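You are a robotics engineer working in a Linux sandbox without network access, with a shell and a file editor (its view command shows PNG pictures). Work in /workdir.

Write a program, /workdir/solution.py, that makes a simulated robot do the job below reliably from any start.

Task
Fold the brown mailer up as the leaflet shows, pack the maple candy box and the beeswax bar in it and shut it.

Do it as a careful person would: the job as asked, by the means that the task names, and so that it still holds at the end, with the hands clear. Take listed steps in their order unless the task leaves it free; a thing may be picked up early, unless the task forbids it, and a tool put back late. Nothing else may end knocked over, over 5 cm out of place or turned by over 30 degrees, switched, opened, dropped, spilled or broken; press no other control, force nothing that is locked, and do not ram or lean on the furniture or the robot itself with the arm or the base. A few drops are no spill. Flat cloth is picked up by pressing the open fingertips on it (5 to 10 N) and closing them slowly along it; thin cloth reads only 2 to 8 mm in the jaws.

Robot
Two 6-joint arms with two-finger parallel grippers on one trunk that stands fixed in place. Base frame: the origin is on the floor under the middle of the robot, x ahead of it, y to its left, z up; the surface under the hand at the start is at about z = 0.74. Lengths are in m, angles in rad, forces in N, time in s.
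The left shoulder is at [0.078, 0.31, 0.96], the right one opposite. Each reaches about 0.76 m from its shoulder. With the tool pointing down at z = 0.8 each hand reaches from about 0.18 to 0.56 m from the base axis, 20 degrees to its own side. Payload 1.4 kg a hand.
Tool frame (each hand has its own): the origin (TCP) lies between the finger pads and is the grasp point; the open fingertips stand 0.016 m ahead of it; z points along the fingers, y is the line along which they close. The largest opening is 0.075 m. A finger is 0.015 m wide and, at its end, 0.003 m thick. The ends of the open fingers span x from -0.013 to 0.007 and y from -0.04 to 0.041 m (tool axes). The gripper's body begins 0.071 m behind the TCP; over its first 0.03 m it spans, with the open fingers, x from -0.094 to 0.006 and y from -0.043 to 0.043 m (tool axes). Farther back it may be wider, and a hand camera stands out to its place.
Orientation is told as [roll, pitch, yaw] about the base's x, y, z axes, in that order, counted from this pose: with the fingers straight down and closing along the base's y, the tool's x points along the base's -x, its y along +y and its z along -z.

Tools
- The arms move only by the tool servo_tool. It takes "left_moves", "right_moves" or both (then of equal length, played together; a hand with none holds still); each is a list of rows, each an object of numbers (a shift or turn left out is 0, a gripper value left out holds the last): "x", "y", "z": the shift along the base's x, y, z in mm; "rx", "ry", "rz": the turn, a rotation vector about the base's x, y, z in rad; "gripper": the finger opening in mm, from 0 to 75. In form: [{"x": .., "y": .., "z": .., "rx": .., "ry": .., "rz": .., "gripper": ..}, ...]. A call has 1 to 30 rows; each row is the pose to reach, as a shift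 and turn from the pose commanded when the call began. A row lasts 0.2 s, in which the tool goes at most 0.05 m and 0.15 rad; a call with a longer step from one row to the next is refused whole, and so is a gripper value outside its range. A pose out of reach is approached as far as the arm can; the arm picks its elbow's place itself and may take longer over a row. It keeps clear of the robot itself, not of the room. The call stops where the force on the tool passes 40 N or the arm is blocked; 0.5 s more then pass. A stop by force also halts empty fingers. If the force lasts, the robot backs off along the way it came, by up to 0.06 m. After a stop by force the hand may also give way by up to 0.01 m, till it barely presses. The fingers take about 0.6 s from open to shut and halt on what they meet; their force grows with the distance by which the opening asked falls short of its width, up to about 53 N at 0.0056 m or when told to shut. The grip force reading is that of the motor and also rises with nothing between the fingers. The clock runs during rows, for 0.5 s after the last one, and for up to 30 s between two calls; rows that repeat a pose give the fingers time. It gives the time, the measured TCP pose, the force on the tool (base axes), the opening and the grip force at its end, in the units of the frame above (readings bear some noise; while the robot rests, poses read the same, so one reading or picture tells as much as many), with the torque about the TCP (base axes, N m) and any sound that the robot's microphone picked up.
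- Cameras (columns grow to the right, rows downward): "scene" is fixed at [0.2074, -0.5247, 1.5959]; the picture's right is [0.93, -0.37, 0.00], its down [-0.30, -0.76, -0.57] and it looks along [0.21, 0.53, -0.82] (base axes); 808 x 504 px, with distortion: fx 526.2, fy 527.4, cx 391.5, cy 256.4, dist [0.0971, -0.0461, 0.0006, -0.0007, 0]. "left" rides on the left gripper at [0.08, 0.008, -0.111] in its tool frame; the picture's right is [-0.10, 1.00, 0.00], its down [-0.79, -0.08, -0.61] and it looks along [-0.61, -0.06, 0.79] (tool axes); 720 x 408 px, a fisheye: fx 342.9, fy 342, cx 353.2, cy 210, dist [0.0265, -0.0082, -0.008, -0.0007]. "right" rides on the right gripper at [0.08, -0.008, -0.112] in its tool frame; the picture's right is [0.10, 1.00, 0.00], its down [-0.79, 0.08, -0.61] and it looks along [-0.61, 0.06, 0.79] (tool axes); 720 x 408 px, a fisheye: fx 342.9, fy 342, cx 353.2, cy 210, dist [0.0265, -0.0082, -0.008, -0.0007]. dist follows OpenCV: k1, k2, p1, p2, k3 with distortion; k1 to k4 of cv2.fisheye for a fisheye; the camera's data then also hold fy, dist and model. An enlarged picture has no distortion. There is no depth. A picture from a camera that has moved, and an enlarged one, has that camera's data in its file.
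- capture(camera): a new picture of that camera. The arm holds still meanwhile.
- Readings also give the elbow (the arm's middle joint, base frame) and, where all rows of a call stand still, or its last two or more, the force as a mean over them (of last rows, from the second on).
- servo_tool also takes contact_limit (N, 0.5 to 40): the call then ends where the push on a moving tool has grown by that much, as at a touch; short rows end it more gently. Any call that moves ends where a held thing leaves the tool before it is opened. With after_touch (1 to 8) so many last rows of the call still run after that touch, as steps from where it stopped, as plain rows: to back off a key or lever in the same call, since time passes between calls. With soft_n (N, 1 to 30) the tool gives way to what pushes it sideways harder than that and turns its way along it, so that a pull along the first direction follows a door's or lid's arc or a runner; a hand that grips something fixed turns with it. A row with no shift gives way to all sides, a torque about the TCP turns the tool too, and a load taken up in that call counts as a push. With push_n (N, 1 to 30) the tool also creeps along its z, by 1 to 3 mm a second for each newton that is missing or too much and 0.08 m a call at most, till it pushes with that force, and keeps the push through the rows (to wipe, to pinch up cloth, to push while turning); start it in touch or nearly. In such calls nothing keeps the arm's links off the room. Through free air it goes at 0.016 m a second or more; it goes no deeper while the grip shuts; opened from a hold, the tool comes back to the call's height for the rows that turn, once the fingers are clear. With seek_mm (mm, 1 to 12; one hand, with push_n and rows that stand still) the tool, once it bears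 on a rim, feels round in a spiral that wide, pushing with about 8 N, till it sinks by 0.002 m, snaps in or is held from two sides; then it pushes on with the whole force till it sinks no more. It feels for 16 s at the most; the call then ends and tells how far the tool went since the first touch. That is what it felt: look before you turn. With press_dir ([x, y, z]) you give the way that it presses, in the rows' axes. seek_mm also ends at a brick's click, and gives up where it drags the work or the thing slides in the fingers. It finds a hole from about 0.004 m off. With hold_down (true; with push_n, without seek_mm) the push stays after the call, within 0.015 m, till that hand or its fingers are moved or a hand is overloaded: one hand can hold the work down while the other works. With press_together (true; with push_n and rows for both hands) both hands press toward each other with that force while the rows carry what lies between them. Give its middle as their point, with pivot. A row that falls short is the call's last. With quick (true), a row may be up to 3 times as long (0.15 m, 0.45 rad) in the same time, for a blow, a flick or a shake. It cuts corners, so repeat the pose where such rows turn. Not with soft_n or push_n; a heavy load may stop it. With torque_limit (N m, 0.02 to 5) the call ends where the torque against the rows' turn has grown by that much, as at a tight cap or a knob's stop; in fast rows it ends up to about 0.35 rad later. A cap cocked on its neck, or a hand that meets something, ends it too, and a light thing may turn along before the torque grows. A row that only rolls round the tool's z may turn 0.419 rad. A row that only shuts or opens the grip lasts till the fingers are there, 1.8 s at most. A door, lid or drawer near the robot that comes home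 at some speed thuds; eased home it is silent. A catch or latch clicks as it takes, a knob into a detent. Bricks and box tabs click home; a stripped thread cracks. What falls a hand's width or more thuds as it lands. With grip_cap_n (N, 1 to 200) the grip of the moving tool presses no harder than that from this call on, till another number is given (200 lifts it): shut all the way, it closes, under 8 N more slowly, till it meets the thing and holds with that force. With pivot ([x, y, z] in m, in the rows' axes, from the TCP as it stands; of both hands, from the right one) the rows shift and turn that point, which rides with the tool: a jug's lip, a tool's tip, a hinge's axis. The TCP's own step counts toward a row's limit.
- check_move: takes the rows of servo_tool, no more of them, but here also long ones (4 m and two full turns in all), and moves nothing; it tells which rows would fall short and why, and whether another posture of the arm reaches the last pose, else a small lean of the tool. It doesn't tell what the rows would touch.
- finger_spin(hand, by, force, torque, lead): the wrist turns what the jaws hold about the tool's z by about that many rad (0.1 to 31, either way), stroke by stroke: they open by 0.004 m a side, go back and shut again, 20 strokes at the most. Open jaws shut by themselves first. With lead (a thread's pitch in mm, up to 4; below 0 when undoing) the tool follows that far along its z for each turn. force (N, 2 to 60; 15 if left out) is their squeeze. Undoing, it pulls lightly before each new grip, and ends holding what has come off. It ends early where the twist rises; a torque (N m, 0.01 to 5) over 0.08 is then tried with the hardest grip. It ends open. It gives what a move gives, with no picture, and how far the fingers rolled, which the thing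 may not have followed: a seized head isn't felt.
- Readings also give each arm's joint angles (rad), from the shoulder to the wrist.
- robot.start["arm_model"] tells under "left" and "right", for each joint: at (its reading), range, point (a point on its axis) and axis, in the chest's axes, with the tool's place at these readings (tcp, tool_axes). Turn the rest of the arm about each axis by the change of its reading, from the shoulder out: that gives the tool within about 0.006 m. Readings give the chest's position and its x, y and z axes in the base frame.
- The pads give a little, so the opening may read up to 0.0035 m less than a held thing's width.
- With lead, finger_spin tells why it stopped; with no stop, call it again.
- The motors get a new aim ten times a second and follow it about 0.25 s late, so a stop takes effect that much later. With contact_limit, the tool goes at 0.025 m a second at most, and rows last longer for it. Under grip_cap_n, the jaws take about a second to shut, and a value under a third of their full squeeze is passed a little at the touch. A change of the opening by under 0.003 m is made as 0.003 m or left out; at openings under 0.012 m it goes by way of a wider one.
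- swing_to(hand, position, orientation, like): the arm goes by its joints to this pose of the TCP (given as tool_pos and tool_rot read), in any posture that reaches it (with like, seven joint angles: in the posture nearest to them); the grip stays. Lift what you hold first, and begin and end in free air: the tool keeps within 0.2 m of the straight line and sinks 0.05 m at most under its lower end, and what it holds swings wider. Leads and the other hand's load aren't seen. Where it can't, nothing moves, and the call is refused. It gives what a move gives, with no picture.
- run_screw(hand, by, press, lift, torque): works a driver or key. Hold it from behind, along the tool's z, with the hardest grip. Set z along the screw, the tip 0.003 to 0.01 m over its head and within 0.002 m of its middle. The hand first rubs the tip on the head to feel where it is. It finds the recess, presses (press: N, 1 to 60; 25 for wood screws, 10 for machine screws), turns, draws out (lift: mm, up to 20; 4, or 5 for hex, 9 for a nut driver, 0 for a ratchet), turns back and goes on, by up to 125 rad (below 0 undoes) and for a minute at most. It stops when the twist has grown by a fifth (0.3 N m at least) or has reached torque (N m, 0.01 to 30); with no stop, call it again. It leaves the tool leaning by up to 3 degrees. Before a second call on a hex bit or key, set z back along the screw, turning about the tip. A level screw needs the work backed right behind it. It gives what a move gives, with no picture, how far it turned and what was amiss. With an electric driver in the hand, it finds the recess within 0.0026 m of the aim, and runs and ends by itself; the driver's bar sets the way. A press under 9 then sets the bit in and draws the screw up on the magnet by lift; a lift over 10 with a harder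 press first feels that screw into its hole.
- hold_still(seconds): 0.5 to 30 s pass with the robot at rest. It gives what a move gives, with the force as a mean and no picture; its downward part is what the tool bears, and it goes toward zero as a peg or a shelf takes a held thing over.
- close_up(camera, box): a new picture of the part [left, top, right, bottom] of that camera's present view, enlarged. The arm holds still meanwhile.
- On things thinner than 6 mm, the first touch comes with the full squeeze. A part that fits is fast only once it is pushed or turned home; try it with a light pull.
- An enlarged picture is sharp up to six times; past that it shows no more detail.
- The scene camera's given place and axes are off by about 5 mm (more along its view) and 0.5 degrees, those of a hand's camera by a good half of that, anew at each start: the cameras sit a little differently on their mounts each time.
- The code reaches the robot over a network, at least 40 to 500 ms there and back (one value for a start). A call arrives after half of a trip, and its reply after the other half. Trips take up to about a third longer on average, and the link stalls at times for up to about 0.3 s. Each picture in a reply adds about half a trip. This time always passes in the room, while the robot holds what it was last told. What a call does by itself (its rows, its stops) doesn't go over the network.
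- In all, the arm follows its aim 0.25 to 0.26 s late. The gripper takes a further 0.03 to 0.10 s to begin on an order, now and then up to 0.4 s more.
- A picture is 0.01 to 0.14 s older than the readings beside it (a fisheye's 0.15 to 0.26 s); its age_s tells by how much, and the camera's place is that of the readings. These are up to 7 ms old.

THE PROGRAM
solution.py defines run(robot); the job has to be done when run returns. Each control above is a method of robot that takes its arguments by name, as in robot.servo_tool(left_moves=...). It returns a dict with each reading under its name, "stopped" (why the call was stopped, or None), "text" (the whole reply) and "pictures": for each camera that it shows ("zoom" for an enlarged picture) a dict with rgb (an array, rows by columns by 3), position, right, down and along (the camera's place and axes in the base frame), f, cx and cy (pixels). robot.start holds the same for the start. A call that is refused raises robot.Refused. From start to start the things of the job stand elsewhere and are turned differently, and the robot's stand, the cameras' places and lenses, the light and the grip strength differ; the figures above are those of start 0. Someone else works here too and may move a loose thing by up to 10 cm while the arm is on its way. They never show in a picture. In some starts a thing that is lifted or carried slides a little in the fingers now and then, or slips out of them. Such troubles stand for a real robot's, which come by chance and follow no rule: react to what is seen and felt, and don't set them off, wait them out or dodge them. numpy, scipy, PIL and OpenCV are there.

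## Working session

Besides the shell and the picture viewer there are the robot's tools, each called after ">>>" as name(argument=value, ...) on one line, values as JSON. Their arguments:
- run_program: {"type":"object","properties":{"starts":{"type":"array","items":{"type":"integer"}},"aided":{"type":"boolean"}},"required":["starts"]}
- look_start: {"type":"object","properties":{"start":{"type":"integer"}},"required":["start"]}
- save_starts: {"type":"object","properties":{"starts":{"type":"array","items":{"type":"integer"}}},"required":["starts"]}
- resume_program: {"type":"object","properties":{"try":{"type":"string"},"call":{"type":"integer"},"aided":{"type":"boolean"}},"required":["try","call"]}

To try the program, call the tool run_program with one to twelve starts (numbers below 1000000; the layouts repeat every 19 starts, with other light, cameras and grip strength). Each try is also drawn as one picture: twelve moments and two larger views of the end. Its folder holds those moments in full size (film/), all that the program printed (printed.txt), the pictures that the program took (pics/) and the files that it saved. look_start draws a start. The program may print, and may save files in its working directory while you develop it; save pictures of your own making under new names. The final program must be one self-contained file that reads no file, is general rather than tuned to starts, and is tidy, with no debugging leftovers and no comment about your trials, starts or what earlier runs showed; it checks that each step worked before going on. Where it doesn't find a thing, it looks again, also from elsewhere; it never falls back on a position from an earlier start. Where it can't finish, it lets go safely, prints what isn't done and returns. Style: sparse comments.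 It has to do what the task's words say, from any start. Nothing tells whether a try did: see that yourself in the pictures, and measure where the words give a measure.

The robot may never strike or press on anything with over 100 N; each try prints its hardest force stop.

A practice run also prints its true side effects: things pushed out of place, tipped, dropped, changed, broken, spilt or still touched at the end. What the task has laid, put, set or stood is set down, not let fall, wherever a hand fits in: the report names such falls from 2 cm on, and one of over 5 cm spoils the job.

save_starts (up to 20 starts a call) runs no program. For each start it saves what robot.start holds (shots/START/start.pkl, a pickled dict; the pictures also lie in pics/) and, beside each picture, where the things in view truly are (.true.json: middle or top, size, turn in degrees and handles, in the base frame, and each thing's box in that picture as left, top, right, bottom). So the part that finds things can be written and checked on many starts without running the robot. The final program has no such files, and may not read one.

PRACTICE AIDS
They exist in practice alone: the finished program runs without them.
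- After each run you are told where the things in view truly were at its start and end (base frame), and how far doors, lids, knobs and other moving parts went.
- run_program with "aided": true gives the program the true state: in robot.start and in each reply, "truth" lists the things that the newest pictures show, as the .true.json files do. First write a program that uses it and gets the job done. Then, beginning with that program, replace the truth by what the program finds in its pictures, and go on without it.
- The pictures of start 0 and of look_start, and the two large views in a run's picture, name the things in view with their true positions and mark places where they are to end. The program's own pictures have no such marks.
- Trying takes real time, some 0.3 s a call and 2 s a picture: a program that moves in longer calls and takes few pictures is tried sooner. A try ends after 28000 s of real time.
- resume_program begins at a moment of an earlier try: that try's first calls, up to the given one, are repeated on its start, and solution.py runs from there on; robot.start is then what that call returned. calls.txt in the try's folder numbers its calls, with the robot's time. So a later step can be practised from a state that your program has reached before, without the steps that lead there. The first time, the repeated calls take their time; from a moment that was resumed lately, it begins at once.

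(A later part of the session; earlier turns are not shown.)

```bash
cd /workdir && cat src/a_core.py src/b_motion.py
```

```text
"""Folds the mailer, packs the candy box and the beeswax bar, and shuts the lid.

Lengths are in mm and hinge angles in degrees. The mailer's frame has its origin on the table under
the middle of its base, u from the front wall toward the lid, v to the left and z up.
"""
import contextlib
import functools
import itertools
import re

import cv2
import numpy as np
from scipy.ndimage import map_coordinates
from scipy.optimize import least_squares
from scipy.spatial.transform import Rotation

TABLE = 740.0
CARD = 2.8
TIP = 16.0
DOWN = np.diag([-1.0, 1.0, -1.0])
UP = np.array([0.0, 0.0, 1.0])
LEFT, RIGHT = 1, -1


class Trouble(Exception):
    """A step did not work."""


def check(good, complaint):
    if not good:
        raise Trouble(complaint)


def retry(done, action, attempts, recover):
    complaint = 'the step had no effect'
    for attempt in range(attempts):
        if done():
            return
        if attempt: print('   RETRY', getattr(action, 'func', action).__name__, attempt)  #D
        try:
            action(attempt)
        except Trouble as trouble:
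            complaint = trouble
            print('   TROUBLE', trouble)  #D
            recover()
    check(done(), complaint)


def turn(vector):
    return cv2.Rodrigues(np.asarray(vector, float))[0]


def turn_of(R):
    return Rotation.from_matrix(R).as_rotvec()


def Rx(deg):
    return turn([np.radians(deg), 0, 0])


def Ry(deg):
    return turn([0, np.radians(deg), 0])


def Rz(deg):
    return turn([0, 0, np.radians(deg)])


def cos(deg):
    return np.cos(np.radians(deg))


def sin(deg):
    return np.sin(np.radians(deg))


def norm(v):
    return np.linalg.norm(v, axis=-1)


# ---------------------------------------------------------------- the arms' geometry

JOINT_RANGE = np.array([[-2.58, -1.54, 0.03, -1.54, 0.03, -2.06], [2.58, 2.06, 3.05, 1.54, 3.11, 2.06]])
AXES = np.array([[0, 0, 1], [0, 1, 0], [0, 1, 0], [0, 1, 0], [0, 0, -1], [1, 0, 0]], float)
LINKS = np.array([[20, 0, 0], [0, 0, 264], [245, 0, 60], [74, 0, 0], [0, 0, 0], [182.3, 0, -44]], float)
FLANGE = np.array([[0.0, 0, 1], [0, 1, 0], [-1, 0, 0]])
RAISED = np.array([0, 0, np.pi / 2, 0, np.pi / 2, 0])


def forward(side, q):
    """Fingertip, tool axes, and each joint's point and axis."""
    p, R, points, axes = np.array([60.0, 300 * side, 960]), np.eye(3), [], []
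    for axis, link, angle in zip(AXES, LINKS, q - RAISED):
        points.append(p)
        axes.append(R @ axis)
        R = R @ turn(axis * angle)
        p = p + R @ link
    return p, R @ FLANGE, np.array(points), np.array(axes)


def inverse(side, p, R):
    """Joint angles for a fingertip pose, and the margin to their limits (negative: out of reach)."""
    R = R @ FLANGE.T
    x, y, z = p - R @ LINKS[5] - [60, 300 * side, 960]
    azimuth = np.arctan2(y, x)
    R = turn([0, 0, -azimuth]) @ R
    pitch = np.arctan2(-R[2, 0], R[0, 0])
    x, z = np.hypot(x, y) - 20 - 74 * np.cos(pitch), z + 74 * np.sin(pitch)
    upper, fore = 264, np.hypot(245, 60)
    stretch = (x * x + z * z - upper ** 2 - fore ** 2) / (2 * upper * fore)
    bend = np.arccos(np.clip(stretch, -1, 1))
    shoulder = np.arctan2(x, z) - np.arctan2(fore * np.sin(bend), upper + fore * np.cos(bend))
    elbow = bend + np.arctan2(60, 245)
    q = np.array([azimuth, shoulder, elbow, pitch - shoulder - elbow + np.pi / 2,
                  np.arccos(np.clip(R[1, 0], -1, 1)), np.arctan2(-R[1, 2], R[1, 1])])
    margin = min((q - JOINT_RANGE[0]).min(), (JOINT_RANGE[1] - q).min(), 1 - stretch)
    return np.clip(q, *JOINT_RANGE), margin


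def arm_balls(side, q, gap):
    """The arm as spheres: rows of x, y, z and radius."""
    p, R, joints, axes = forward(side, q)
    hand = [(x, s * (gap / 2 + r), z, r) for s in (-1, 1)
            for z, back, r in ((-3, -5, 2), (-12, -13, 3), (-24, -24, 4), (-38, -36, 7), (-54, -56, 10))
            for x in np.linspace(back + r, 6.5 - r, 4)]
    hand += [(x, y, -80, 16) for x in (-10, -32, -55, -78) for y in (-30, 0, 30)]
    hand += [(-44, 0, z, 30) for z in (-115, -140, -165, -185)] + [(-85, 0, -112, 16)]
    hand += [(x, 6 * side, -140, 8) for x in (0, 20, 40, 60)] + [(88, 8 * side, -137, 16)]
    hand = np.array(hand, float)
    links = [(*(joints[4] - axes[4] * d), 33) for d in (30, 55)]
    links += [(*(joints[i] + (joints[i + 1] - joints[i]) * t), 40) for i in (1, 2) for t in np.linspace(0.3, 1, 6)]
    return np.r_[np.c_[p + hand[:, :3] @ R.T, hand[:, 3]], links]


def chest_room(balls):
    x, z, radius = balls[:-12, [0, 2, 3]].T
    return (np.hypot(np.maximum(x - 180, 0), np.maximum(np.abs(z - 868) - 25, 0)) - radius).min()


def room_between(a, b):
    return (norm(a[:, None, :3] - b[None, :, :3]) - a[:, None, 3] - b[None, :, 3]).min()


# ---------------------------------------------------------------- the mailer's geometry

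def mirrored(half):
    return half + [(u, -v) for u, v in half[::-1] if v]


def blank():
    """Each panel's parent, a point on its hinge, its direction from the hinge, and its flat outline."""
    panels = {
        'base': (None, (0, 0), (1, 0), mirrored([(-54, 88.3), (54, 88.3)])),
        'front': ('base', (-54, 0), (-1, 0), mirrored([(-107, 0), (-110, 7), (-117, 10), (-117, 85), (-54, 85)])),
        'back': ('base', (54, 0), (1, 0), mirrored([(54, 85), (117.1, 85)])),
        'lid': ('back', (117.1, 0), (1, 0), mirrored([(117.1, 77), (221.6, 77)])),
        'tuck': ('lid', (221.6, 0), (1, 0), mirrored([(221.6, 72.4), (257, 72.4), (266, 70.5), (273, 66),
                                                      (277.4, 59.3), (279.2, 51)]))}
    ear = [(57.7, 85), (57.7, 130.7), (61.8, 134.7), (99, 134.7), (113.7, 110), (115.2, 85)]
    flaps = {
        'front ear': ('front', 85, [(-u, v) for u, v in ear[::-1]]),
        'back ear': ('back', 85, ear),
        'wing': ('lid', 77, [(120.5, 77), (121.5, 86), (124.5, 93), (131, 103.7), (141.2, 114.2),
                             (154.2, 124.2), (165.2, 130.9), (196.5, 130.9), (215.7, 77)]),
        'outer': ('base', 88.3, [(-55.7, 88.3), (-55.7, 151.3), (55.7, 151.3), (55.7, 88.3)]),
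        'top': ('outer', 151.3, [(-52, 151.3), (-52, 158.2), (52, 158.2), (52, 151.3)]),
        'inner': ('top', 158.2, [(-51.8, 158.2), (-48.6, 218.9), (-40.3, 218.9), (-37, 221.7), (-20.5, 221.7),
                                 (-17, 218.9), (17, 218.9), (20.5, 221.7), (37, 221.7), (40.3, 218.9),
                                 (48.6, 218.9), (51.8, 158.2)])}
    for side in (LEFT, RIGHT):
        for name, (parent, hinge, outline) in flaps.items():
            panels[name, side] = (parent if parent in panels else (parent, side), (0, side * hinge), (0, side),
                                  [(u, side * v) for u, v in outline[::side]])
    return {name: (parent, np.array([*hinge, CARD / 2]), np.array([*out, 0.0]), np.array(outline, float))
            for name, (parent, hinge, out, outline) in panels.items()}


PANELS = blank()


def rim(step):
    """Points round each panel in flat coordinates: the panel's number, the point, and the way out of the panel."""
    rows = []
    for number, (_, _, _, outline) in enumerate(PANELS.values()):
        for a, b in zip(outline, np.roll(outline, -1, 0)):
            count, along = max(1, round(norm(b - a) / step)), (b - a) / norm(b - a)
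            rows += [(number, *(a + (b - a) * (i + 0.5) / count), CARD / 2, -along[1], along[0], 0)
                     for i in range(count)]
    rows = np.array(rows)
    return rows[:, 0].astype(int), rows[:, 1:4], rows[:, 4:]


def flat_map():
    """The panel's number at each mm of the flat blank."""
    numbers = np.full((600, 600), 255, np.uint8)
    for number, (_, _, _, outline) in enumerate(PANELS.values()):
        cv2.fillPoly(numbers, [np.int32(outline[:, ::-1] + 300.5)], number)
    return numbers


RIM_PANEL, RIM, RIM_OUT = rim(3)
RIM_STARTS = np.flatnonzero(np.diff(RIM_PANEL)) + 1
FLAT = flat_map()


def rolled_wall(side):
    return {(name, side): 90 for name in ('front ear', 'back ear', 'outer', 'top', 'inner')}


class Place:
    """A frame on the table."""

    def __init__(self, x, y, yaw):
        self.origin, self.R, self.yaw = np.array([x, y, TABLE]), Rz(yaw), yaw

    def world(self, p):
        return self.origin + np.asarray(p, float) @ self.R.T

    def local(self, p):
        return (p - self.origin) @ self.R

    def frames(self):
        return {'base': (self.R, self.origin)}


class Mailer(Place):
    """Where the mailer lies and how far each hinge is folded."""

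    def __init__(self, values):
        self.values = {**{name: 0.0 for name in PANELS}, **values}
        super().__init__(self['x'], self['y'], self['yaw'])

    def __getitem__(self, key):
        return self.values[key]

    def changed(self, values):
        return Mailer({**self.values, **values})

    def moved(self, by):
        return self.changed({key: self[key] + change for key, change in by.items()})

    def toward(self, values, t):
        return self.moved({key: (value - self[key]) * t for key, value in values.items()})

    def rolled(self, side):
        """A side wall springs far out again unless its tabs hold it."""
        return self['outer', side] > 80

    def free_hinges(self):
        """The hinges that can still turn, and whose panels are wide enough to show it."""
        fast = [key for side in (LEFT, RIGHT) if self.rolled(side) for key in rolled_wall(side)]
        return [key for key in PANELS if key not in ['base', ('top', LEFT), ('top', RIGHT), *fast]]

    def frames(self):
        """For each panel, R and t that take its flat coordinates to the base frame."""
        frames = {None: (self.R, self.origin)}
        for name, (parent, hinge, out, _) in PANELS.items():
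            R, t = frames[parent]
            folded = R @ turn(np.radians(self[name]) * np.array([out[1], -out[0], 0]))
            frames[name] = folded, t + (R - folded) @ hinge
        del frames[None]
        return frames

    def point(self, panel, u, v, z, side):
        """Where a point of the flat blank has got to, in the mailer's frame with v counted toward side."""
        R, t = self.frames()[panel]
        return self.local(R @ [u, v * side, z] + t) * [1, side, 1]

    def placed(self, panels, points):
        R, t = map(np.array, zip(*self.frames().values()))
        return np.einsum('nij,...nj->...ni', R[panels], points) + t[panels]

    def balls(self):
        points = self.placed(RIM_PANEL[::5], RIM[::5])
        return np.c_[points, np.full(len(points), 3)]


class Item:
    """A thing to pack: its size, its colour as weights on warmth and redness, and where it was last seen."""

    def __init__(self, name, size, colour):
        self.name, self.size, self.colour = name, np.array(size, float), colour
        self.corners, self.place = (np.indices((2, 2, 2)).reshape(3, -1).T - [0.5, 0.5, 0]) * size, None

    def balls(self):
        points = np.array([(u, v, 0) for u in (-0.4, 0, 0.4) for v in (-0.25, 0.25)]) * self.size
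        return np.c_[self.place.world(points), np.full(len(points), 20)]

# ---------------------------------------------------------------- moving the arms

STIFFNESS = np.array([80, 80, 80, 10, 10, 10.0])
DEADBAND = np.array([5.5, 7.7, 2, 12, 9.5, 11]) * 1e-3
DEADBAND_PER_LOAD = np.array([0, 1.7, 2.5, 5, 18, 0]) * 1e-3
SAG = np.array([0, 0.37, 0.47, 0, 5, 0]) * 1e-3
GIVE = np.array([0.05, 0.05, 0.03, 0.27, 0.2, 0.15])
PLAY = np.array([0.12, 0, 0, 0.13, 0.15, 0.06])
WEIGHTS = (np.arange(6)[:, None] <= [1, 2, 3, 5]) * [14.4, 9.6, 8.5, 6.9]
USUAL_TRIM = np.array([0] * 10 + [-0.85] + [0] * 6)
TRIM_SPREAD = np.array([0.8, 0.5, 0.5, 3, 3, 3, 15, 8, 5, 0.3, 0.2, 2.5, 2.5, 2.5, 0.3, 0.3, 0.3])


class Aim:
    """A pose of the point between the fingertips, the opening, the force to press with, and mm a row."""

    def __init__(self, p, R, gap, force=(0, 0, 0), pace=35, back=0):
        self.p, self.R, self.gap, self.pace = np.array(p, float), R, gap, pace
        self.force, self.back = np.array(force, float), back

    def toward(self, other, t):
        return Aim(self.p + (other.p - self.p) * t, turn(turn_of(other.R @ self.R.T) * t) @ self.R,
                   self.gap + (other.gap - self.gap) * t, self.force + (other.force - self.force) * t,
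                   back=max(self.back, other.back))

    def steps_to(self, other, length, angle):
        return max(norm(other.p - self.p) / length, norm(turn_of(other.R @ self.R.T)) / angle,
                   norm(other.force - self.force) / 4, abs(other.gap - self.gap) / 25)

    def shifted(self, by=(0, 0, 0), gap=None, force=(0, 0, 0), pace=35):
        return Aim(self.p + by, self.R, self.gap if gap is None else gap, force, pace)

    def turned(self, pivot, R):
        return Aim(pivot + R @ (self.p - pivot), R @ self.R, self.gap, R @ self.force, self.pace)

    def row(self, start):
        shift = self.p - start.p - (self.R - start.R)[:, 2] * TIP
        values = np.r_[shift, turn_of(self.R @ start.R.T), np.clip(self.gap, 0, 75)]
        return dict(zip(('x', 'y', 'z', 'rx', 'ry', 'rz', 'gripper'), map(float, values)))


class Arm:
    """One arm. Its trim holds what the motors' readings miss: six joint offsets, a shift of the hand,
    a tilt of the arm's foot, and a shift and turn of the camera on its mount."""

    def __init__(self, side, start):
        self.side, self.name = side, 'left' if side == LEFT else 'right'
        self.trim = USUAL_TRIM.copy()
        model = start['arm_model'][self.name]
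        R = Rotation.from_matrix(np.array(model['tool_axes']).T).as_matrix()
        self.sent = Aim((np.array(model['tcp']) + start['chest position']) * 1000 + R[:, 2] * TIP, R, 75)
        self.read(start)
        self.take_over(self.sent)
        view = View(start['pictures'][self.name])
        self.mount = (view.p - self.reading.p) @ self.reading.R, self.reading.R.T @ view.R

    def read(self, reply):
        R = Rotation.from_euler('xyz', reply[self.name + '_tool_rot']).as_matrix() @ DOWN
        self.gap = reply[self.name + '_finger_gap'] * 1000
        self.reading = Aim(np.array(reply[self.name + '_tool_pos']) * 1000 + R[:, 2] * TIP, R, self.gap)
        self.motors = inverse(self.side, self.reading.p, R)[0]
        self.torque = STIFFNESS * (inverse(self.side, self.sent.p, self.sent.R)[0] - self.motors)
        self.q = self.motors + self.error(self.motors, self.torque, self.trim)
        self.p, self.R = forward(self.side, self.q)[:2]
        self.force = np.array(reply[self.name + '_wrist_force'])

    def has_card(self):
        return 1 < self.gap < 6

    def holds(self, item):
        return abs(self.gap - item.size[1]) < 5

    def weight(self, q):
        """The torque that gravity puts on each joint."""
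        p, R, joints, axes = forward(self.side, q)
        centres = np.array([joints[1:3].mean(0), joints[2:4].mean(0), joints[4], p + R @ [-44, 0, -120]])
        levers = WEIGHTS @ centres - WEIGHTS.sum(1)[:, None] * joints
        return (np.cross(UP, levers) * axes).sum(1) / 1000

    def error(self, motors, torque, trim):
        """How far the joints truly stand from the motors."""
        p, _, joints, axes = forward(self.side, motors)
        jacobian = np.r_[np.cross(axes, p - joints).T, axes.T]
        tilt = np.radians([*trim[9:11], 0])
        shift, lean = np.linalg.solve(jacobian, np.c_[[*trim[6:9], 0, 0, 0], [*np.cross(tilt, p - joints[0]), *tilt]]).T
        load = self.weight(motors) - torque
        return (np.radians(trim[:6] + GIVE * load + PLAY * np.tanh(load / 0.1))
                + shift / max(1, np.abs(shift).max() / 0.168) + lean)

    def motors_for(self, q, torque=0):
        motors = q
        for _ in range(3):
            motors = q - self.error(motors, torque, self.trim)
        return motors

    def camera(self, motors, torque, trim):
        p, R = forward(self.side, motors + self.error(motors, torque, trim))[:2]
        return p + R @ (self.mount[0] + trim[11:14]), R @ turn(np.radians(trim[14:])) @ self.mount[1]

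    def balls(self, aim):
        return arm_balls(self.side, inverse(self.side, aim.p, aim.R)[0], aim.gap)

    def room(self, aim):
        """Roughly how many mm the aim stays off the joints' limits and the robot's chest."""
        q, margin = inverse(self.side, aim.p, aim.R)
        if margin < 0:
            return 200 * margin
        motors = q - self.error(q, 0, self.trim)
        margin = min(margin, (motors - JOINT_RANGE[0]).min(), (JOINT_RANGE[1] - motors).min())
        return min(200 * margin, *(chest_room(arm_balls(self.side, angles, aim.gap)) for angles in (q, motors)))

    def take_over(self, commanded):
        self.sent, self.aim = commanded, Aim(self.p, self.R, commanded.gap)
        self.last_q, self.heading = self.q, np.zeros(6)

    def command(self, aim):
        """The pose to command so that soft, sticky joints come to the aim and press as it asks."""
        q = inverse(self.side, aim.p, aim.R)[0]
        self.heading = np.clip(self.heading + (q - self.last_q) / 0.002, -1, 1)
        self.last_q = q
        p, _, joints, axes = forward(self.side, q)
        weight = self.weight(q)
        lead = (DEADBAND + DEADBAND_PER_LOAD * np.abs(weight)) * self.heading - SAG * weight
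        torque = np.cross(axes, p - aim.R[:, 2] * aim.back - joints) @ aim.force / 1000 + STIFFNESS * lead
        return Aim(*forward(self.side, self.motors_for(q, torque) + torque / STIFFNESS)[:2], aim.gap)


class Hands:
    def __init__(self, robot):
        self.robot, self.clicks = robot, 0
        self.left, self.right = self.arms = [Arm(side, robot.start) for side in (LEFT, RIGHT)]

    def other(self, arm):
        return self.right if arm is self.left else self.left

    def call(self, control, **arguments):
        try:
            return getattr(self.robot, control)(**arguments)
        except self.robot.Refused as refusal:
            raise Trouble(refusal) from refusal

    def read(self, reply):
        self.reply = reply
        self.clicks += str(reply.get('heard')).count('click')
        for arm in self.arms:
            arm.read(reply)

    def wait(self, seconds):
        self.read(self.call('hold_still', seconds=seconds))

    def settle(self, arm):
        """A stop leaves the commanded pose unknown by a little; this sets it anew, in free air."""
        self.read(self.call(
            'swing_to', hand=arm.name, position=((arm.sent.p - arm.sent.R[:, 2] * TIP) / 1000).tolist(),
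            orientation=Rotation.from_matrix(arm.sent.R @ DOWN).as_euler('xyz').tolist()))

    def go(self, arm, *aims, **options):
        self.move({arm: aims}, **options)

    def move(self, paths, rest=0, carrying=False, **options):
        """Takes each arm through its aims."""
        dev_move(self, paths)  #D
        for arm, aims in paths.items():
            check(min(map(arm.room, aims)) > min(0, arm.room(arm.aim) - 1), f'the {arm.name} arm cannot reach')
        commands = []
        for leg in range(max(map(len, paths.values()))):
            goals = {arm: aims[min(leg, len(aims) - 1)] for arm, aims in paths.items()}
            count = int(max(arm.aim.steps_to(goal, goal.pace, 0.125) for arm, goal in goals.items()) - 1e-6) + 1
            commands += [[arm.command(arm.aim.toward(goals[arm], (i + 1) / count)) if arm in goals else arm.sent
                          for arm in self.arms] for i in range(count)]
            for arm in goals:
                arm.aim = goals[arm]
        commands, moving = commands + commands[-1:] * rest, list(paths)
        while commands:
            rows = [[arm.sent for arm in self.arms]]
            for command in commands:
                pairs = list(zip(rows[-1], command))
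                parts = int(max(a.steps_to(b, 46, 0.145) for a, b in pairs) - 1e-6) + 1
                rows += [[a.toward(b, (k + 1) / parts) for a, b in pairs] for k in range(parts)]
            rows, commands = rows[1:31], rows[31:]
            self.send(moving, rows, **options)
            if self.reply['stopped']:
                slid, moving = re.search(r'stopped in row (\d+).*held thing left', self.reply['text']), self.arms
                for arm in self.arms:
                    arm.sent = arm.reading.shifted(gap=arm.sent.gap)
                check(slid and not carrying, self.reply['stopped'])
                commands = rows[int(slid[1]):] + commands or rows[-1:]
                options.pop('grip_cap_n', None)
            check('out of reach' not in self.reply['text'], 'an arm fell short')

    def send(self, moving, rows, **options):
        for arm, commands in zip(self.arms, zip(*rows)):
            if arm in moving:
                options[arm.name + '_moves'] = [command.row(arm.sent) for command in commands]
        reply = self.call('servo_tool', **options)
        self.left.sent, self.right.sent = rows[-1]
        self.read(reply)
```

```bash
cd /workdir && cat src/d_job.py; cat dev/m.sh; cat dev/harness.py; cat dev/s.sh
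```

```text
# ---------------------------------------------------------------- knowing the table and getting about

SURVEY = [(330, 200, 200, 0, 0, 45), (305, 140, 190, 10, -15, 0), (400, 250, 170, 0, 10, 100),
          (450, 150, 90, 25, 15, 80), (340, 300, 110, 0, -5, 75), (290, 150, 75, 30, -15, 50),
          (330, 90, 90, 55, -10, 10), (350, 100, 130, 35, -10, -25), (400, 80, 70, 45, 10, 60),
          (310, 130, 70, 30, 0, 110), (380, 200, 70, 5, 10, 70), (350, 170, 150, 15, 0, 90)]
SEARCH = [(380, 330, 170, 0, 0, 0), (360, 250, 190, 0, 0, -45), (420, 400, 170, 0, 0, 60), (330, 330, 160, 0, -15, 0)]
ROOM = Place(0, 0, 0)


class Workplace(Hands):
    """The hands, and what is known of the table: m is the mailer, seen its last measure, hope what is to change."""

    def __init__(self, robot):
        super().__init__(robot)
        self.items = [Item('maple candy box', (92, 54, 18), (0, 8)), Item('beeswax bar', (86, 40, 17), (1.8, -2.7))]
        self.m = self.seen = self.far = None
        self.hope, self.bare = {}, np.zeros(GRID.shape[:2], bool)

    def at(self, arm, u, v, z, out=0, near=0, spin=0, yaw=0, roll=0, gap=0, finger=0, force=(0, 0, 0), pace=30,
           back=0, m=None, panel='base'):
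        """An aim in the mailer's frame, or riding on one of its panels, with v counted toward the arm's own side.

        The hand leans out to that side and near to the robot; finger picks the pad that goes to the point."""
        (axes, origin), side = (m or self.m).frames()[panel], arm.side
        R = axes @ Ry(-roll) @ Rz(yaw * side) @ Rx(-out * side) @ Ry(-near) @ Rz(-spin * side) @ DOWN
        return Aim(origin + axes @ [u, v * side, z] - R[:, 1] * side * finger * gap / 2, R, gap,
                   axes @ (np.array(force) * [1, side, 1]), pace, back)

    def where(self, arm, finger=0):
        return self.m.local(arm.p + arm.R[:, 1] * arm.side * finger * arm.gap / 2) * [1, arm.side, 1]

    def route(self, arm, goal, obstacles, load=0):
        """The shortest of some detours that keeps clear of the obstacles and within reach."""
        def state(aim):
            balls = arm.balls(aim)
            x, _, z, radius = balls.T
            return balls[:, :3], np.array([room_between(np.r_[balls, [[*aim.p, load]]], obstacles), arm.room(aim) - 5,
                                           (z - radius).min() - TABLE + 8,
                                           (self.far + 0.25 * (z - TABLE) - x - radius).min()])

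        start = arm.aim.shifted()
        ends = [state(start), state(goal)]

        @functools.cache
        def cost(a, b):
            steps, total = a.steps_to(b, 25, 0.15), 0
            for t in np.linspace(0, 1, int(steps) + 2)[1:]:
                points, rooms = state(a.toward(b, t))
                wanted = np.min([end_rooms + 0.2 * norm(points - end).max() for end, end_rooms in ends], 0)
                total += (np.maximum(np.minimum(wanted, 28) - rooms, 0) ** 2).sum() / 25
            return total + steps

        def detours(aim):
            back, out = -aim.R[:, 2], np.array([0, arm.side, 0])
            return [aim] + [aim.shifted(by, pace=28) for by in (
                back * 45, back * 100, UP * 45, UP * 95, UP * 45 + out * 70, UP * 20 + out * 150)]

        best, way = np.inf, None
        for least, a, b in sorted(((cost(start, a) + a.steps_to(b, 25, 0.15) + cost(b, goal), a, b) for a, b in
                                   itertools.product(detours(start), detours(goal))), key=lambda row: row[0]):
            if least < best and cost(start, a) + cost(a, b) + cost(b, goal) < best:
                best, way = cost(start, a) + cost(a, b) + cost(b, goal), [start, a, b.shifted(pace=28), goal]
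                bad = best - least  #D
        if bad > 25: print(f'   route {arm.name} bad {bad:.0f}', ends[0][1], ends[1][1])  #D
        return way

    def travel(self, goals, load=None, **options):
        """Takes the arms to their goals through free air."""
        things = [self.m.balls()] + [item.balls() for item in self.items if item.place and item is not load]
        paths = {}
        for arm, goal in goals.items():
            other = self.other(arm)
            obstacles = np.concatenate([*things, other.balls(goals.get(other, other.aim))])
            paths[arm] = self.route(arm, goal.shifted(pace=22), obstacles, 45 if load else 0)
        self.move(paths, carrying=bool(load), **options)

    def lift(self, arm, by=25):
        self.go(arm, arm.aim.shifted(), arm.aim.shifted(UP * by, pace=15))

    def let_go(self):
        """Eases off wherever the hands have got to, opens them and draws them back."""
        def ease(arm):
            return [arm.aim.shifted(), arm.aim.shifted(gap=min(75, arm.gap + 12))]

        def withdraw(arm):
            ways = [arm.aim.shifted(UP * up - arm.aim.R[:, 2] * back, pace=15)
                    for back, up in ((70, 15), (40, 40), (0, 50), (0, 0))]
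            return [max(ways, key=lambda aim: min(25, arm.room(aim)))]

        for path, arms, cap in ((ease, self.arms, 10), (withdraw, self.arms[:1], 200), (withdraw, self.arms[1:], 200)):
            for arm in arms:
                arm.take_over(arm.sent)
            with contextlib.suppress(Trouble):
                self.move({arm: path(arm) for arm in arms}, rest=2, grip_cap_n=cap)

    def view(self, arm):
        reply = self.call('capture', camera=arm.name)
        view = View(reply['pictures'][arm.name], arm.camera(arm.motors, arm.torque, arm.trim))
        view.arms = np.concatenate([arm_balls(each.side, each.q, each.gap) for each in self.arms])
        dev_view(self, arm, view)  #D
        return view

    def pose_both(self, *posture, middle=0):
        self.move({arm: [self.at(arm, *posture, gap=75, m=Place(0, middle, 0))] for arm in self.arms}, rest=2)

    def find_mailer(self, attempt):
        self.pose_both(300 + 30 * attempt, 400 + 30 * attempt, 200)
        scene = View(self.call('capture', camera='scene')['pictures']['scene'])
        self.pose_both(330, 200 + 20 * attempt, 200, 0, 0, 70)
        self.m = find_blank([scene, *map(self.view, self.arms)])
        m, count = fit(self.m, [scene], {'x': 30, 'y': 30, 'yaw': 10})
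        print('blank', np.array([[each[k] for k in ('x', 'y', 'yaw')] for each in (self.m, m)]).ravel(), count)  #D
        if count > 80:
            self.m = m
        self.calibrate([6, 6, 0.4] if count > 80 else [25, 25, 5])
        self.survey()

    def calibrate(self, spread):
        """Finds both arms' trims, and the blank's place within that spread, from pictures of the flat blank."""
        shots = []
        for number, posture in enumerate(SURVEY):
            self.pose_both(*posture, middle=np.clip(0.4 * self.m['y'], -50, 50) + (0, 70, -70)[number % 3])
            for arm in self.arms:
                view = self.view(arm)
                if fit(self.m, [view], {}, (25, 5), (50, 40, 30, 30, 20, 14, 10, 6, 3, 3))[1] > 150:
                    shots.append((arm, arm.motors, arm.torque, self.m.local(view.p), self.m.R.T @ view.R))

        def unpack(x):
            trims = dict(zip(self.arms, USUAL_TRIM + x[3:].reshape(2, -1) * TRIM_SPREAD))
            return trims, self.m.changed({k: self.m[k] + d for k, d in zip(('x', 'y', 'yaw'), x[:3] * spread)})

        def misses(x):
            trims, m = unpack(x)
            rows = [x]
            for arm, motors, torque, p_seen, R_seen in shots:
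                p, R = arm.camera(motors, torque, trims[arm])
                rows += [(m.local(p + R[:, 2] * 150) - p_seen - R_seen[:, 2] * 150) / 0.7,
                         np.degrees(turn_of(m.R.T @ R @ R_seen.T)) / 0.12]
            return np.concatenate(rows)

        solution = least_squares(misses, np.zeros(3 + 2 * len(USUAL_TRIM)), loss='soft_l1', f_scale=2, ftol=1e-3)
        print('cal', len(shots), np.sqrt(np.mean(solution.fun ** 2)).round(2), np.abs(solution.fun).mean().round(2))  #D
        check(len(shots) >= 16 and np.abs(solution.fun).mean() < 1.5, 'the pictures of the blank disagree')
        trims, self.m = unpack(solution.x)
        self.seen = self.m
        for arm in self.arms:
            arm.trim = trims[arm]
            arm.read(self.reply)
            arm.take_over(arm.sent)
        gauge(self)  #D

    def survey(self):
        """Maps the bare table and finds the items."""
        errors = {item: 3.5 for item in self.items}
        for number, posture in enumerate([(350, 110, 150, 0, 10, 0)] + SEARCH):
            if number > 1 and max(errors.values()) < 3:
                break
            self.pose_both(*posture)
            for view in map(self.view, self.arms):
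                self.bare |= sample(view.warmth, view.pixels(GRID)) < -0.1
                for item in self.items:
                    error, place = find_item(item, view)
                    if error < errors[item]:
                        errors[item], item.place = error, place
        bare = cv2.morphologyEx(self.bare.astype(np.uint8), cv2.MORPH_OPEN, np.ones((3, 3)))
        for thing in [self.m] + [item for item in self.items if item.place]:
            cells = cv2.convexHull(np.int32((thing.balls()[:, :3] - GRID[0, 0])[:, 1::-1] / CELL))
            cv2.fillConvexPoly(bare, cells, 1)
        self.bare = cv2.morphologyEx(bare, cv2.MORPH_CLOSE, np.ones((11, 11))) > 0
        ahead = (GRID[..., 0] > 500) & (np.abs(GRID[..., 1] + 50) < 100)
        self.far = GRID[ahead & ~self.bare][:, 0].min(initial=900)
        print('far', self.far, [round(e, 1) for e in errors.values()]); cv2.imwrite('bare.png', self.bare * np.uint8(255))  #D

    def look(self):
        """Measures the mailer anew from both sides, and returns the views from above."""
        hope, self.hope = self.hope, {}
        self.m = self.seen.changed(hope)
        for aside in (0, 30, -25):
            over, views = Place(np.clip(self.m['x'] + 60 * cos(self.m['back']), 370, 470) + abs(aside),
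                                np.clip(self.m['y'] + aside, -120, 120), np.clip(self.m['yaw'], -10, 10)), []
            for posture in ((-42, 130, 275, 9, 18, 90), (10, 190, 140, 33, 0, 90)):
                self.travel({arm: self.at(arm, *posture, gap=75, m=over) for arm in self.arms}, rest=2)
                views += map(self.view, self.arms)
            kept = [keep(view) for view in views]  #D
            self.m, misfit = measure(self.seen, hope, views, self.bare)
            for side in filter(self.m.rolled, (LEFT, RIGHT)):
                self.m = self.m.changed(rolled_wall(side))
            dev_look(self, kept, hope, misfit)  #D
            if misfit < 5000:
                self.seen = self.m
                return views[:2]
        raise Trouble('the mailer has no shape that can be made out')

    def bring(self, x, y, yaw):
        """Slides the mailer to where both hands can work on it."""
        goal = {'x': x, 'y': y, 'yaw': yaw}
        for _ in range(5):
            if np.hypot(x - self.m['x'], y - self.m['y']) < 14 and abs(yaw - self.m['yaw']) < 5:
                return
            self.hope = goal
            (self.tow if self.m['front'] > 65 else self.drag)(goal)
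            say(self, 'moved')  #D
            self.look()
        raise Trouble('the mailer would not slide into place')

    def drag(self, goal):
        """Slides the blank with a fingertip on either side."""
        flat = int(self.m['back'] < 10)
        spots = [(0, 140), (35, 140)] + [(80, 115), (180, 112)] * flat
        places, paths, down = [self.m.toward(goal, t) for t in np.linspace(0, 1, 5)], {}, -9 * UP
        for arm in self.arms:
            way = max(([self.at(arm, u, v, 4 + spin / 30, out=out, spin=spin, yaw=-m.yaw * arm.side, m=m) for m in places]
                       for u, v in spots for out, spin in [(30, 0), (30, 45)] * flat + [(42, 90)]),
                      key=lambda way: min(45, arm.room(way[0]), arm.room(way[0].toward(way[-1], 1.25))))
            shift = way[-1].p - way[0].p
            ahead = shift / norm(shift)
            way = [aim.shifted((shift / 4 + ahead * 4) * t, force=down + 5 * ahead, pace=10)
                   for aim, t in zip(way, np.linspace(-0.5, 0.5, 5))]
            paths[arm] = [way[0].shifted(UP * 12), way[0].shifted(pace=4), way[0].shifted(force=down), *way[1:],
                          way[-1].shifted(force=down), way[-1].shifted(), way[-1].shifted(UP * 30)]
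        self.travel({arm: path[0].shifted(UP * 15) for arm, path in paths.items()})
        self.move(paths)

    def on_front(self, arm, angle, gap=0, height=33, force=0, m=None):
        return self.at(arm, -54 - height * cos(angle), 45, 1.4 + height * sin(angle), out=35, spin=90,
                       roll=90 - angle, gap=gap, force=(0, 0, -force), pace=12, m=m)

    def take_front(self, arm):
        angle = self.m['front']
        self.travel({arm: self.on_front(arm, angle, 44, 88)})
        self.go(arm, self.on_front(arm, angle, 44), self.on_front(arm, angle), rest=3)
        say(self, 'take front', arm)  #D
        check(arm.has_card(), 'the fingers missed the front wall')

    def leave_front(self, arm, m=None):
        self.go(arm, self.on_front(arm, 88, m=m), self.on_front(arm, 88, 36, m=m), self.on_front(arm, 88, 36, 88, m=m))

    def tow(self, goal):
        """Slides the box by its front wall."""
        arm = self.left if self.m['y'] > 0 else self.right
        self.stand_by(self.other(arm))
        self.take_front(arm)
        self.go(arm, *[self.on_front(arm, 88, m=self.m.toward(goal, t)) for t in np.linspace(0, 1, 4)], rest=2)
        self.leave_front(arm, self.m.changed(goal))

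    def stand_by(self, arm):
        self.travel({arm: self.at(arm, -10, 210, 110, out=25, spin=80, gap=75)})

    def bear(self, arm, aim, force):
        """Comes down on the aim from its own side and keeps pressing."""
        self.travel({arm: aim.shifted(self.m.R @ [0, 15 * arm.side, 25])})
        self.go(arm, aim.shifted(UP * 10, pace=10), aim.shifted(pace=4), aim.shifted(force=-UP * force))
        say(self, 'hold', arm)  #D

    def press(self, arm, u, v, force, yaw=0, gap=70, out=40):
        """Holds a flat panel down."""
        self.bear(arm, self.at(arm, u, v, 5, out=out, spin=90, yaw=yaw, gap=gap), force)
python3 dev/mk.py "$@"

# ---- dev harness
import sys, zlib, pickle, time, base64, traceback
np.set_printoptions(precision=1, suppress=True, linewidth=220)
TN={'front':'front wall','back':'back wall','lid':'lid','tuck':'tuck flap'}
for _s,_n in ((1,'left'),(-1,'right')):
    for _k,_t in (('front ear','front ear'),('back ear','back ear'),('outer','outer wall'),('top','wall top'),('inner','inner wall'),('wing','lid wing')): TN[_k,_s]=_n+' '+_t
def short(k): return k if isinstance(k,str) else 'RL'[k[1]>0]+''.join(w[0] for w in k[0].split())
class Proxy:
    def __init__(s,robot,n0=0):
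        s.r=robot; s.start=robot.start; s.Refused=robot.Refused; s.n=n0; s.T={}; s.seen={}; s.log=[]; s.note(robot.start); s.time=robot.start['time']
    def note(s,r):
        if 'truth' in r: s.seen={t['name']:t for t in r['truth']}; s.T.update(s.seen)
    def __getattr__(s,name):
        def f(**kw):
            r=getattr(s.r,name)(**kw); s.n+=1; s.note(r); s.time=r.get('time',s.time)
            if name in ('servo_tool','hold_still','swing_to'):
                extra=[l for l in r['text'].split('\n') if not l.startswith(('time','left_','right_','chest','left joints','right joints','stops so'))]
                extra=[l for l in extra if 'held thing left' not in l]
                if extra: print('   !!',s.n,extra)
            s.log.append((s.n,name,{k:v for k,v in r.items() if k!='pictures'}))
            return r
        return f
def true_mailer(job):
    T=job.robot.T; m=T['brown mailer']; S=job.robot.seen
    M=Mailer(dict(x=m['centre'][0]*1000,y=m['centre'][1]*1000,yaw=m['yaw']+90) | {k:T['brown mailer '+n]['now'] for k,n in TN.items() if 'brown mailer '+n in T})
    seen=[k for k,n in TN.items() if 'brown mailer '+n in S]; un=list({PANELS[k][0] for k in seen}-set(seen)-{'base'})+([] if 'brown mailer' in S else ['x','y','yaw'])
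    if un and seen:
        def res(z):
            F=M.changed(dict(zip(un,z))).frames(); r=[(z-[M[k] for k in un])*.02]
            for k in seen:
                R,t=F[k]; _,h,o,_=PANELS[k]; ax=R@[o[1],-o[0],0]; s=S['brown mailer '+TN[k]]
                r+=[np.cross(np.array(s['pivot'])*1000-R@h-t,ax),np.cross(s['axis'],ax)*60]
            return np.concatenate(r)
        M=M.changed(dict(zip(un,least_squares(res,[M[k]+.01 for k in un],diff_step=None,method='lm').x)))
        for k in un:
            if k in TN and 'brown mailer '+TN[k] in T: T['brown mailer '+TN[k]]['now']=M[k]
    return M
def say(job,tag,arm=None,finger=0):
    T=job.robot.T; m=T.get('brown mailer'); s=f'{job.robot.n:3d} {job.robot.time:5.0f}s {tag:10s}'
    if arm:
        S=np.array([1,arm.side,1]); s+=f' {arm.name[0]} {job.m.local(arm.p+arm.R[:,1]*arm.side*finger*arm.gap/2)*S} e{(arm.p-arm.aim.p)@job.m.R*S} F{arm.force@job.m.R*S} g{arm.gap:.0f}'
    if m:
        t=true_mailer(job); s+=f" | {t['x']:.0f},{t['y']:.0f},{m['centre'][2]*1000-741:.0f},{t['yaw']:.0f}d,t{m['tilt']} "+' '.join(f"{short(k)}={t[k]:.0f}"+('' if 'brown mailer '+n in job.robot.seen else '?') for k,n in TN.items() if abs(t[k]-LASTSAID.get(k,0))>1.4 or ('MARK' in tag and abs(t[k])>1.5)); LASTSAID.update({k:t[k] for k in TN if abs(t[k]-LASTSAID.get(k,0))>1.4})
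    print(s)
MARKS={}; LASTSAID={}; LOOKS=[]; DRY=False
def gauge(j):
    if j.robot.T:
        t=true_mailer(j); j.gauge=(t['x'],t['y'],j.m['x']-t['x'],j.m['y']-t['y'],j.m['yaw']-t['yaw']); print('gauge',np.array(j.gauge))
def gauged(j,p):
    x0,y0,dx,dy,da=j.gauge; return Rz(da)@(p-[x0,y0,0])+[x0+dx,y0+dy,0]
def true_now(j):
    t=true_mailer(j); p=gauged(j,t.origin); return t.changed(dict(x=p[0],y=p[1],yaw=t['yaw']+j.gauge[4]))
def keep(v): return dict(lens={k:x for k,x in v.lens.items() if k!='rgb'},jpg=cv2.imencode('.jpg',v.lens['rgb'],[1,96,cv2.IMWRITE_JPEG_SAMPLING_FACTOR,0x111111])[1],p=v.p.copy(),R=v.R.copy(),arms=v.arms)
VIEWS=[]
def dev_view(j,arm,v):
    if sys._getframe(2).f_code.co_name not in ('look','calibrate','find_mailer') and j.robot.T:
        VIEWS.append(dict(keep(v),step=j.step,by=sys._getframe(2).f_code.co_name,side=arm.side,tool=(arm.p,arm.R,arm.gap),n=j.robot.n,m=j.m.values,items=true_items(j)))
def true_items(j): return {it.name:(gauged(j,np.array(j.robot.T[it.name]['centre'])*1000),j.robot.T[it.name],it.name in j.robot.seen) for it in j.items if it.name in j.robot.T}
def dev_look(j,kept,expected,misfit):
    t=true_now(j) if j.robot.T else j.m; LOOKS.append(dict(step=j.step,views=kept,before=j.seen.values,prior=j.seen.values,truth=t.values,expected=dict(expected),n=j.robot.n,items=true_items(j)))
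    m=j.m; err=np.array([m[k]-t[k] for k in ('x','y','yaw')]); bad=' '.join(f"{short(k)} {t[k]:.0f}{m[k]-t[k]:+.0f}" for k in t.free_hinges() if abs(m[k]-t[k])>6.5)
    print('   SAW' if bad or np.abs(err).max()>2.2 or misfit>3000 else '   saw',j.step,len(LOOKS)-1,misfit,err,bad)
def dev_item(j,item,error,near,out):
    t=j.robot.T.get(item.name); s=f'   item {item.name[:5]} err {error:.1f} near {near} out {out} at {item.place.origin[:2]}'
    if t: s+=f" off {(item.place.origin-gauged(j,np.array(t['centre'])*1000))[:2]} {(item.place.yaw-t['yaw']+90)%180-90:.0f}"
    print(s)
def dev_move(j,paths):
    for arm,aims in paths.items():
        o=j.other(arm); oa=paths.get(o,[o.aim])
        r=min((arm.room(a),i) for i,a in enumerate(aims)); b=min((room_between(arm.balls(a),o.balls(oa[min(i,len(oa)-1)])),i) for i,a in enumerate(aims))
        if r[0]<15 or b[0]<10: print(f'   tight {arm.name} room {r[0]:.0f}@{r[1]} arms {b[0]:.0f}@{b[1]}',inverse(arm.side,aims[r[1]].p,aims[r[1]].R)[0].round(2).tolist())
_go=Hands.go
def fine_go(self,arm,*aims,**k):
    if 'fine' in FAULT and sys._getframe(1).f_code.co_name in FAULT:
        for i,a in enumerate(aims): _go(self,arm,a,**(k if i==len(aims)-1 else {})); say(self,f'  .{i}',arm)
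    else: _go(self,arm,*aims,**k)
Hands.go=fine_go
def plain(o):
    if isinstance(o,(Aim,Place,Arm,Item)): return ('@'+type(o).__name__,plain(o.__dict__))
    if isinstance(o,dict): return {k:plain(v) for k,v in o.items() if k not in ('rgb','robot','reply') and not (k in ('left','right') and isinstance(v,Arm))}
    if isinstance(o,list): return [plain(v) for v in o]
    return o
def unplain(o):
    if isinstance(o,tuple) and len(o)==2 and isinstance(o[0],str) and o[0][0]=='@':
        x=object.__new__(globals()[o[0][1:]]); x.__dict__.update(unplain(o[1])); return x
    if isinstance(o,dict): return {k:unplain(v) for k,v in o.items()}
    if isinstance(o,list): return [unplain(v) for v in o]
    return o
def mark(job,name):
    MARKS[name]=(job.robot.n,zlib.compress(pickle.dumps((plain(job.__dict__),job.robot.T)))); say(job,'= '+name)
TAGS='cal parkC parkB back front earsR earsL stand rollL rollR packC packB wings wingL wingR tuck shut'.split()
def restored(robot):
    d,T=pickle.loads(zlib.decompress(base64.b64decode(RESUME[2]))); job=object.__new__(Job); job.clicks=0; job.hope={}; job.__dict__.update(unplain(d)); job.seen=job.m; job.robot=robot; robot.T={**T,**robot.T}; job.left,job.right=job.arms
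    return job
def todo(job): return list(zip(TAGS,job.steps()))[TAGS.index(RESUME[0])+1 if RESUME else 0:TAGS.index(LAST)+1 if LAST else None]
def run(robot):
    t0=time.time(); job=restored(Proxy(robot,RESUME[1])) if RESUME else Job(Proxy(robot))
    try:
        for job.step,step in todo(job):
            retry(*step[1:],TRIES,job.recover); mark(job,job.step)
    except Exception as e:
        print('FAILED',job.step,e if isinstance(e,Trouble) else traceback.format_exc()[-700:]); say(job,'failed')
    pickle.dump((MARKS,job.robot.log),open('log.pkl','wb')); pickle.dump(LOOKS,open('looks.pkl','wb')); pickle.dump(VIEWS,open('views.pkl','wb'))
    print('real',round(time.time()-t0)); print(' '*2500)
#!/bin/bash
# short summary of the last multi-start run (or run number $1), extra grep pattern $2
n=${1:-$(ls runs | tail -1 | cut -c1-3)}; date +%T
for d in runs/${n}_*; do echo "--- $d"; grep -E "SAW|TROUBLE|RETRY|FAILED|failed|tight|route|= shut|^real|Gave|!!${2:+|$2}" $d/printed.txt | grep -v "click, click'\]" | cut -c1-170; done
```

```bash
cd /workdir && sed -n 275,300p src/e_job.py; cat runs/096_start18/printed.txt | cut -c1-190; ls runs/096_start18 runs/096_start18/film 2>/dev/null | head -30
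```

```text
                item.place = place
                return
        raise Trouble(f'the {item.name} is not to be seen')

    def grips(self, item, nears):
        """The ways to grip the item, best first."""
        def merit(grip):
            arm, place, near, out = grip
            aim = self.on_item(arm, place, 4, near=near, out=out)
            room = min(arm.room(aim), arm.room(aim.shifted(UP * 45)), room_between(arm.balls(aim)[16:], self.m.balls()) + 10)
            return min(room, 30) - abs(out) / 2 - abs(near - 15) / 20 + arm.side * place.origin[1] / 100

        grip = max(((arm, Place(*item.place.origin[:2], item.place.yaw + flip), near, out) for arm in self.arms
                    for flip in (0, 180) for near in nears for out in (0, -5, 5, -10, 10)), key=merit)
        check(merit(grip) > 3, f'the {item.name} is out of reach')
        return grip

    def pick(self, item, nears):
        """Takes the item up, once a look from just above shows it where it is expected."""
        for _ in range(6):
            if not item.place:
                self.search(item)
            arm, place, near, out = self.grips(item, nears)
            self.travel({arm: self.on_item(arm, place, 45, near=near, out=out)}, rest=2)
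            error, item.place = find_item(item, self.view(arm))
            dev_item(self, item, error, near, out)  #D
358   874s hold       l [-5.5 87.1 63.6] e[-0.5  2.6 -5.4] F[-0.8  1.4 13.4] g0 | 392,-3,0,0d,t0 front=90 back=91 lid=-14 tuck=76 Lfe=90 Lbe=90 Lo=90 Lt=81 Li=99 Lw=91 Rfe=90? Rbe=90? Ro=89?
360   879s   .0       r [ 73.3  -2.6 177.9] e[-4.6 -2.6  2. ] F[ 4.7  0.  -0.1] g69 | 392,-3,0,0d,t0 tuck=80
361   880s   .1       r [ 61.1  -0.3 156.5] e[-4.5 -0.3  4.2] F[2.3 0.  1.2] g63 | 392,-3,0,0d,t0 lid=-9 tuck=109
362   882s   .2       r [ 56.1   0.  157.3] e[0.2 0.  2.4] F[ 3.4 -1.1  3.1] g41 | 392,-3,0,0d,t0 lid=-14 tuck=114
363   884s   .0       r [ 23.6   1.8 142.7] e[1.5 1.8 0.9] F[ 2.7 -1.3  2.1] g47 | 389,-3,0,0d,t0 lid=5 tuck=116
364   885s   .1       r [ 10.    1.7 128.3] e[2.1 1.7 5.3] F[ 2.3 -0.1  1.8] g56 | 389,-3,0,0d,t0 lid=16
365   886s   .2       r [ -2.7   2.  115.5] e[-1.5  2.   3.4] F[ 1.1 -0.9  2.6] g52 | 387,-4,0,-1d,t0 lid=29 tuck=122
366   888s   .3       r [ -4.    1.8 106.9] e[-0.   1.8  3.7] F[ 1.  -0.3  2.8] g42 | 385,-4,0,-1d,t0 lid=34 tuck=136
366   888s 42 128     r [ -4.    1.8 106.9] e[-0.   1.8  3.7] F[ 1.  -0.3  2.8] g42 | 385,-4,0,-1d,t0 
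367   888s   .0       r [ -4.1   1.  101.4] e[7.4 1.  8.8] F[1.1 0.2 2.8] g45 | 385,-4,0,-1d,t0 tuck=134
368   890s   .1       r [-5.5 -0.5 93.6] e[11.  -0.5 12.8] F[-3.1  2.4  8.2] g46 | 385,-3,0,-1d,t0 lid=38 tuck=132
369   891s   .2       r [-7.9 -1.1 87. ] e[10.8 -1.1 15. ] F[-4.   3.6  9.8] g48 | 386,-3,1,0d,t0 lid=44 tuck=128
369   891s 69 119     r [-7.9 -1.1 87. ] e[10.8 -1.1 15. ] F[-4.   3.6  9.8] g48 | 386,-3,1,0d,t0 
370   893s   .0       r [ 1.3 -3.7 97.2] e[26.6 -3.7 22.1] F[-0.6  1.9 10.4] g54 | 391,-2,0,1d,t0 lid=33 tuck=120
371   894s   .1       r [ 15.4  -5.2 101.8] e[46.5 -5.2 25.2] F[-1.5  0.7 12.4] g60 | 392,-2,11,2d,t11 lid=38 tuck=112
372   895s   .2       r [ 11.3  -6.2 101.6] e[50.6 -6.2 25.9] F[-1.1 -0.  12.5] g75 | 392,-3,15,3d,t15 lid=41 tuck=88
373   896s   .3       r [12.8 -6.2 96.3] e[53.2 -6.2 30.4] F[-1.2  2.9 16.1] g75 | 391,-4,18,4d,t19 back=88 lid=52 tuck=85
374   905s held       r [13.  -6.6 96. ] e[53.4 -6.6 30.1] F[-0.5  3.2 16. ] g75 | 392,-4,18,4d,t19 
   saw shut 0 0 [ 0.4 -0.1  0. ] 
   RETRY shut_lid 1
384   924s hold       l [-27.8  82.8  68.1] e[ 0.2  0.8 -1.9] F[ 0.3  1.6 15.8] g20 | 368,-8,0,4d,t0 back=91 lid=25 tuck=77
387   937s opened     r [ 84.9  53.1 153.6] e[-5.7  1.1 -3.9] F[-3.4  0.8 -0.5] g0 | 372,-7,2,6d,t1 back=88? lid=-23 tuck=73 Rw=142
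   saw shut 1 0 [-0.1 -0.4  0.2] 
   RETRY open_lid 1
397   957s hold       l [-26.8  83.1  68.1] e[ 1.2  1.1 -1.9] F[ 0.3  1.1 16.2] g20 | 371,-7,0,6d,t0 back=90 lid=4 tuck=68 Rw=92
400   970s opened     r [107.4  56.2 153. ] e[-1.5  4.2 -1.5] F[-3.4  1.6  0.6] g0 | 375,-6,0,9d,t0 back=87 lid=-33 tuck=62
   saw shut 2 0 [-0.4 -0.  -0.5] 
411   993s take front r [-53.8  45.2  32.5] e[-0.1  0.2 -1.9] F[ 0.1 -0.7  0.7] g2 | 374,-6,1,9d,t0 back=90 lid=-3
413   997s moved      | 378,-6,0,0d,t0 
   saw shut 3 0 [ 0.2 -0.7 -0.3] 
421  1013s hold       l [-21.6 112.4  20.9] e[-16.6  27.9 -48.1] F[ 0.5 -0.2  0.1] g0 | 378,-6,0,0d,t0 
423  1018s   .0       r [ 54.3   0.7 177.1] e[-2.   0.7 -3. ] F[ 2.3  0.1 -0.1] g66 | 378,-6,0,0d,t0 tuck=76
424  1019s   .1       r [ 41.9   3.4 153.1] e[-4.1  3.4 -0.4] F[3.3 1.1 2.2] g66 | 378,-6,0,0d,t0 lid=7 tuck=101
425  1020s   .2       r [ 35.5   2.4 155.5] e[-0.8  2.4 -0.6] F[ 3.6 -0.3  1.2] g44 | 378,-6,0,0d,t0 lid=5 tuck=105
426  1022s   .0       r [ 17.3   2.4 141.6] e[-4.8  2.4 -0.1] F[2.5 0.2 1.6] g48 | 378,-6,0,0d,t0 lid=17 tuck=108
427  1023s   .1       r [  5.    2.6 126.1] e[-3.   2.6  3.1] F[2.8 0.7 1.7] g56 | 378,-6,0,0d,t0 lid=26
428  1025s   .2       r [ -4.4   2.6 112.1] e[-3.2  2.6  0.1] F[0.4 0.  1.5] g51 | 378,-6,0,0d,t0 back=91 lid=36 tuck=119
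429  1026s   .3       r [ -7.3   2.7 103.4] e[-3.3  2.7  0.2] F[ 0.  -0.1  2.4] g42 | 376,-6,0,0d,t0 lid=42 tuck=131
429  1026s 42 128     r [ -7.3   2.7 103.4] e[-3.3  2.7  0.2] F[ 0.  -0.1  2.4] g42 | 376,-6,0,0d,t0 
430  1027s   .0       r [-11.6   1.9  94.6] e[-0.2  1.9  2. ] F[1.  0.  3.2] g46 | 377,-6,0,0d,t0 lid=49 tuck=129
431  1028s   .1       r [-18.9   1.7  79.5] e[-2.5  1.7 -1.3] F[0.2 0.6 4.2] g46 | 376,-6,0,0d,t0 lid=64 tuck=126
432  1030s   .2       r [-20.3   2.3  70.4] e[-1.6  2.3 -1.6] F[0.2 1.2 7.1] g50 | 376,-6,0,0d,t0 lid=71 tuck=123
432  1030s 69 119     r [-20.3   2.3  70.4] e[-1.6  2.3 -1.6] F[0.2 1.2 7.1] g50 | 376,-6,0,0d,t0 
433  1031s   .0       r [-21.7   2.2  75.2] e[3.6 2.2 0.1] F[ 0.8 -1.   3.3] g53 | 376,-7,0,0d,t0 tuck=115
434  1032s   .1       r [-23.5   2.2  72.3] e[ 7.5  2.2 -4.2] F[-0.   1.3  6.5] g61 | 375,-7,0,0d,t0 lid=81 tuck=104
435  1033s   .2       r [-32.5   6.1  66.7] e[ 6.8  6.1 -9.1] F[-0.2 -0.1  5.4] g75 | 373,-10,0,0d,t0 lid=91 tuck=88
436  1035s   .3       r [-33.3   5.3  66.4] e[7.1 5.3 0.5] F[-2.2  5.  16.5] g75 | 373,-10,0,0d,t0 
437  1043s held       r [-33.2   5.1  66.4] e[7.2 5.1 0.5] F[-1.9  4.1 16. ] g75 | 373,-10,0,0d,t0 
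   saw shut 4 0 [-0.4 -0.3 -0.8] 
445  1055s = shut     | 373,-9,0,0d,t0 
real 197
                                                                                                                                                                                              
runs/096_start18:
calls.txt
film
film.png
log.pkl
looks.pkl
pics
printed.txt
solution.py
views.pkl

runs/096_start18/film:
00_0s.png
01_38s.png
02_64s.png
03_103s.png
04_166s.png
05_240s.png
06_311s.png
07_438s.png
08_620s.png
09_818s.png
10_913s.png
11_1055s.png
```

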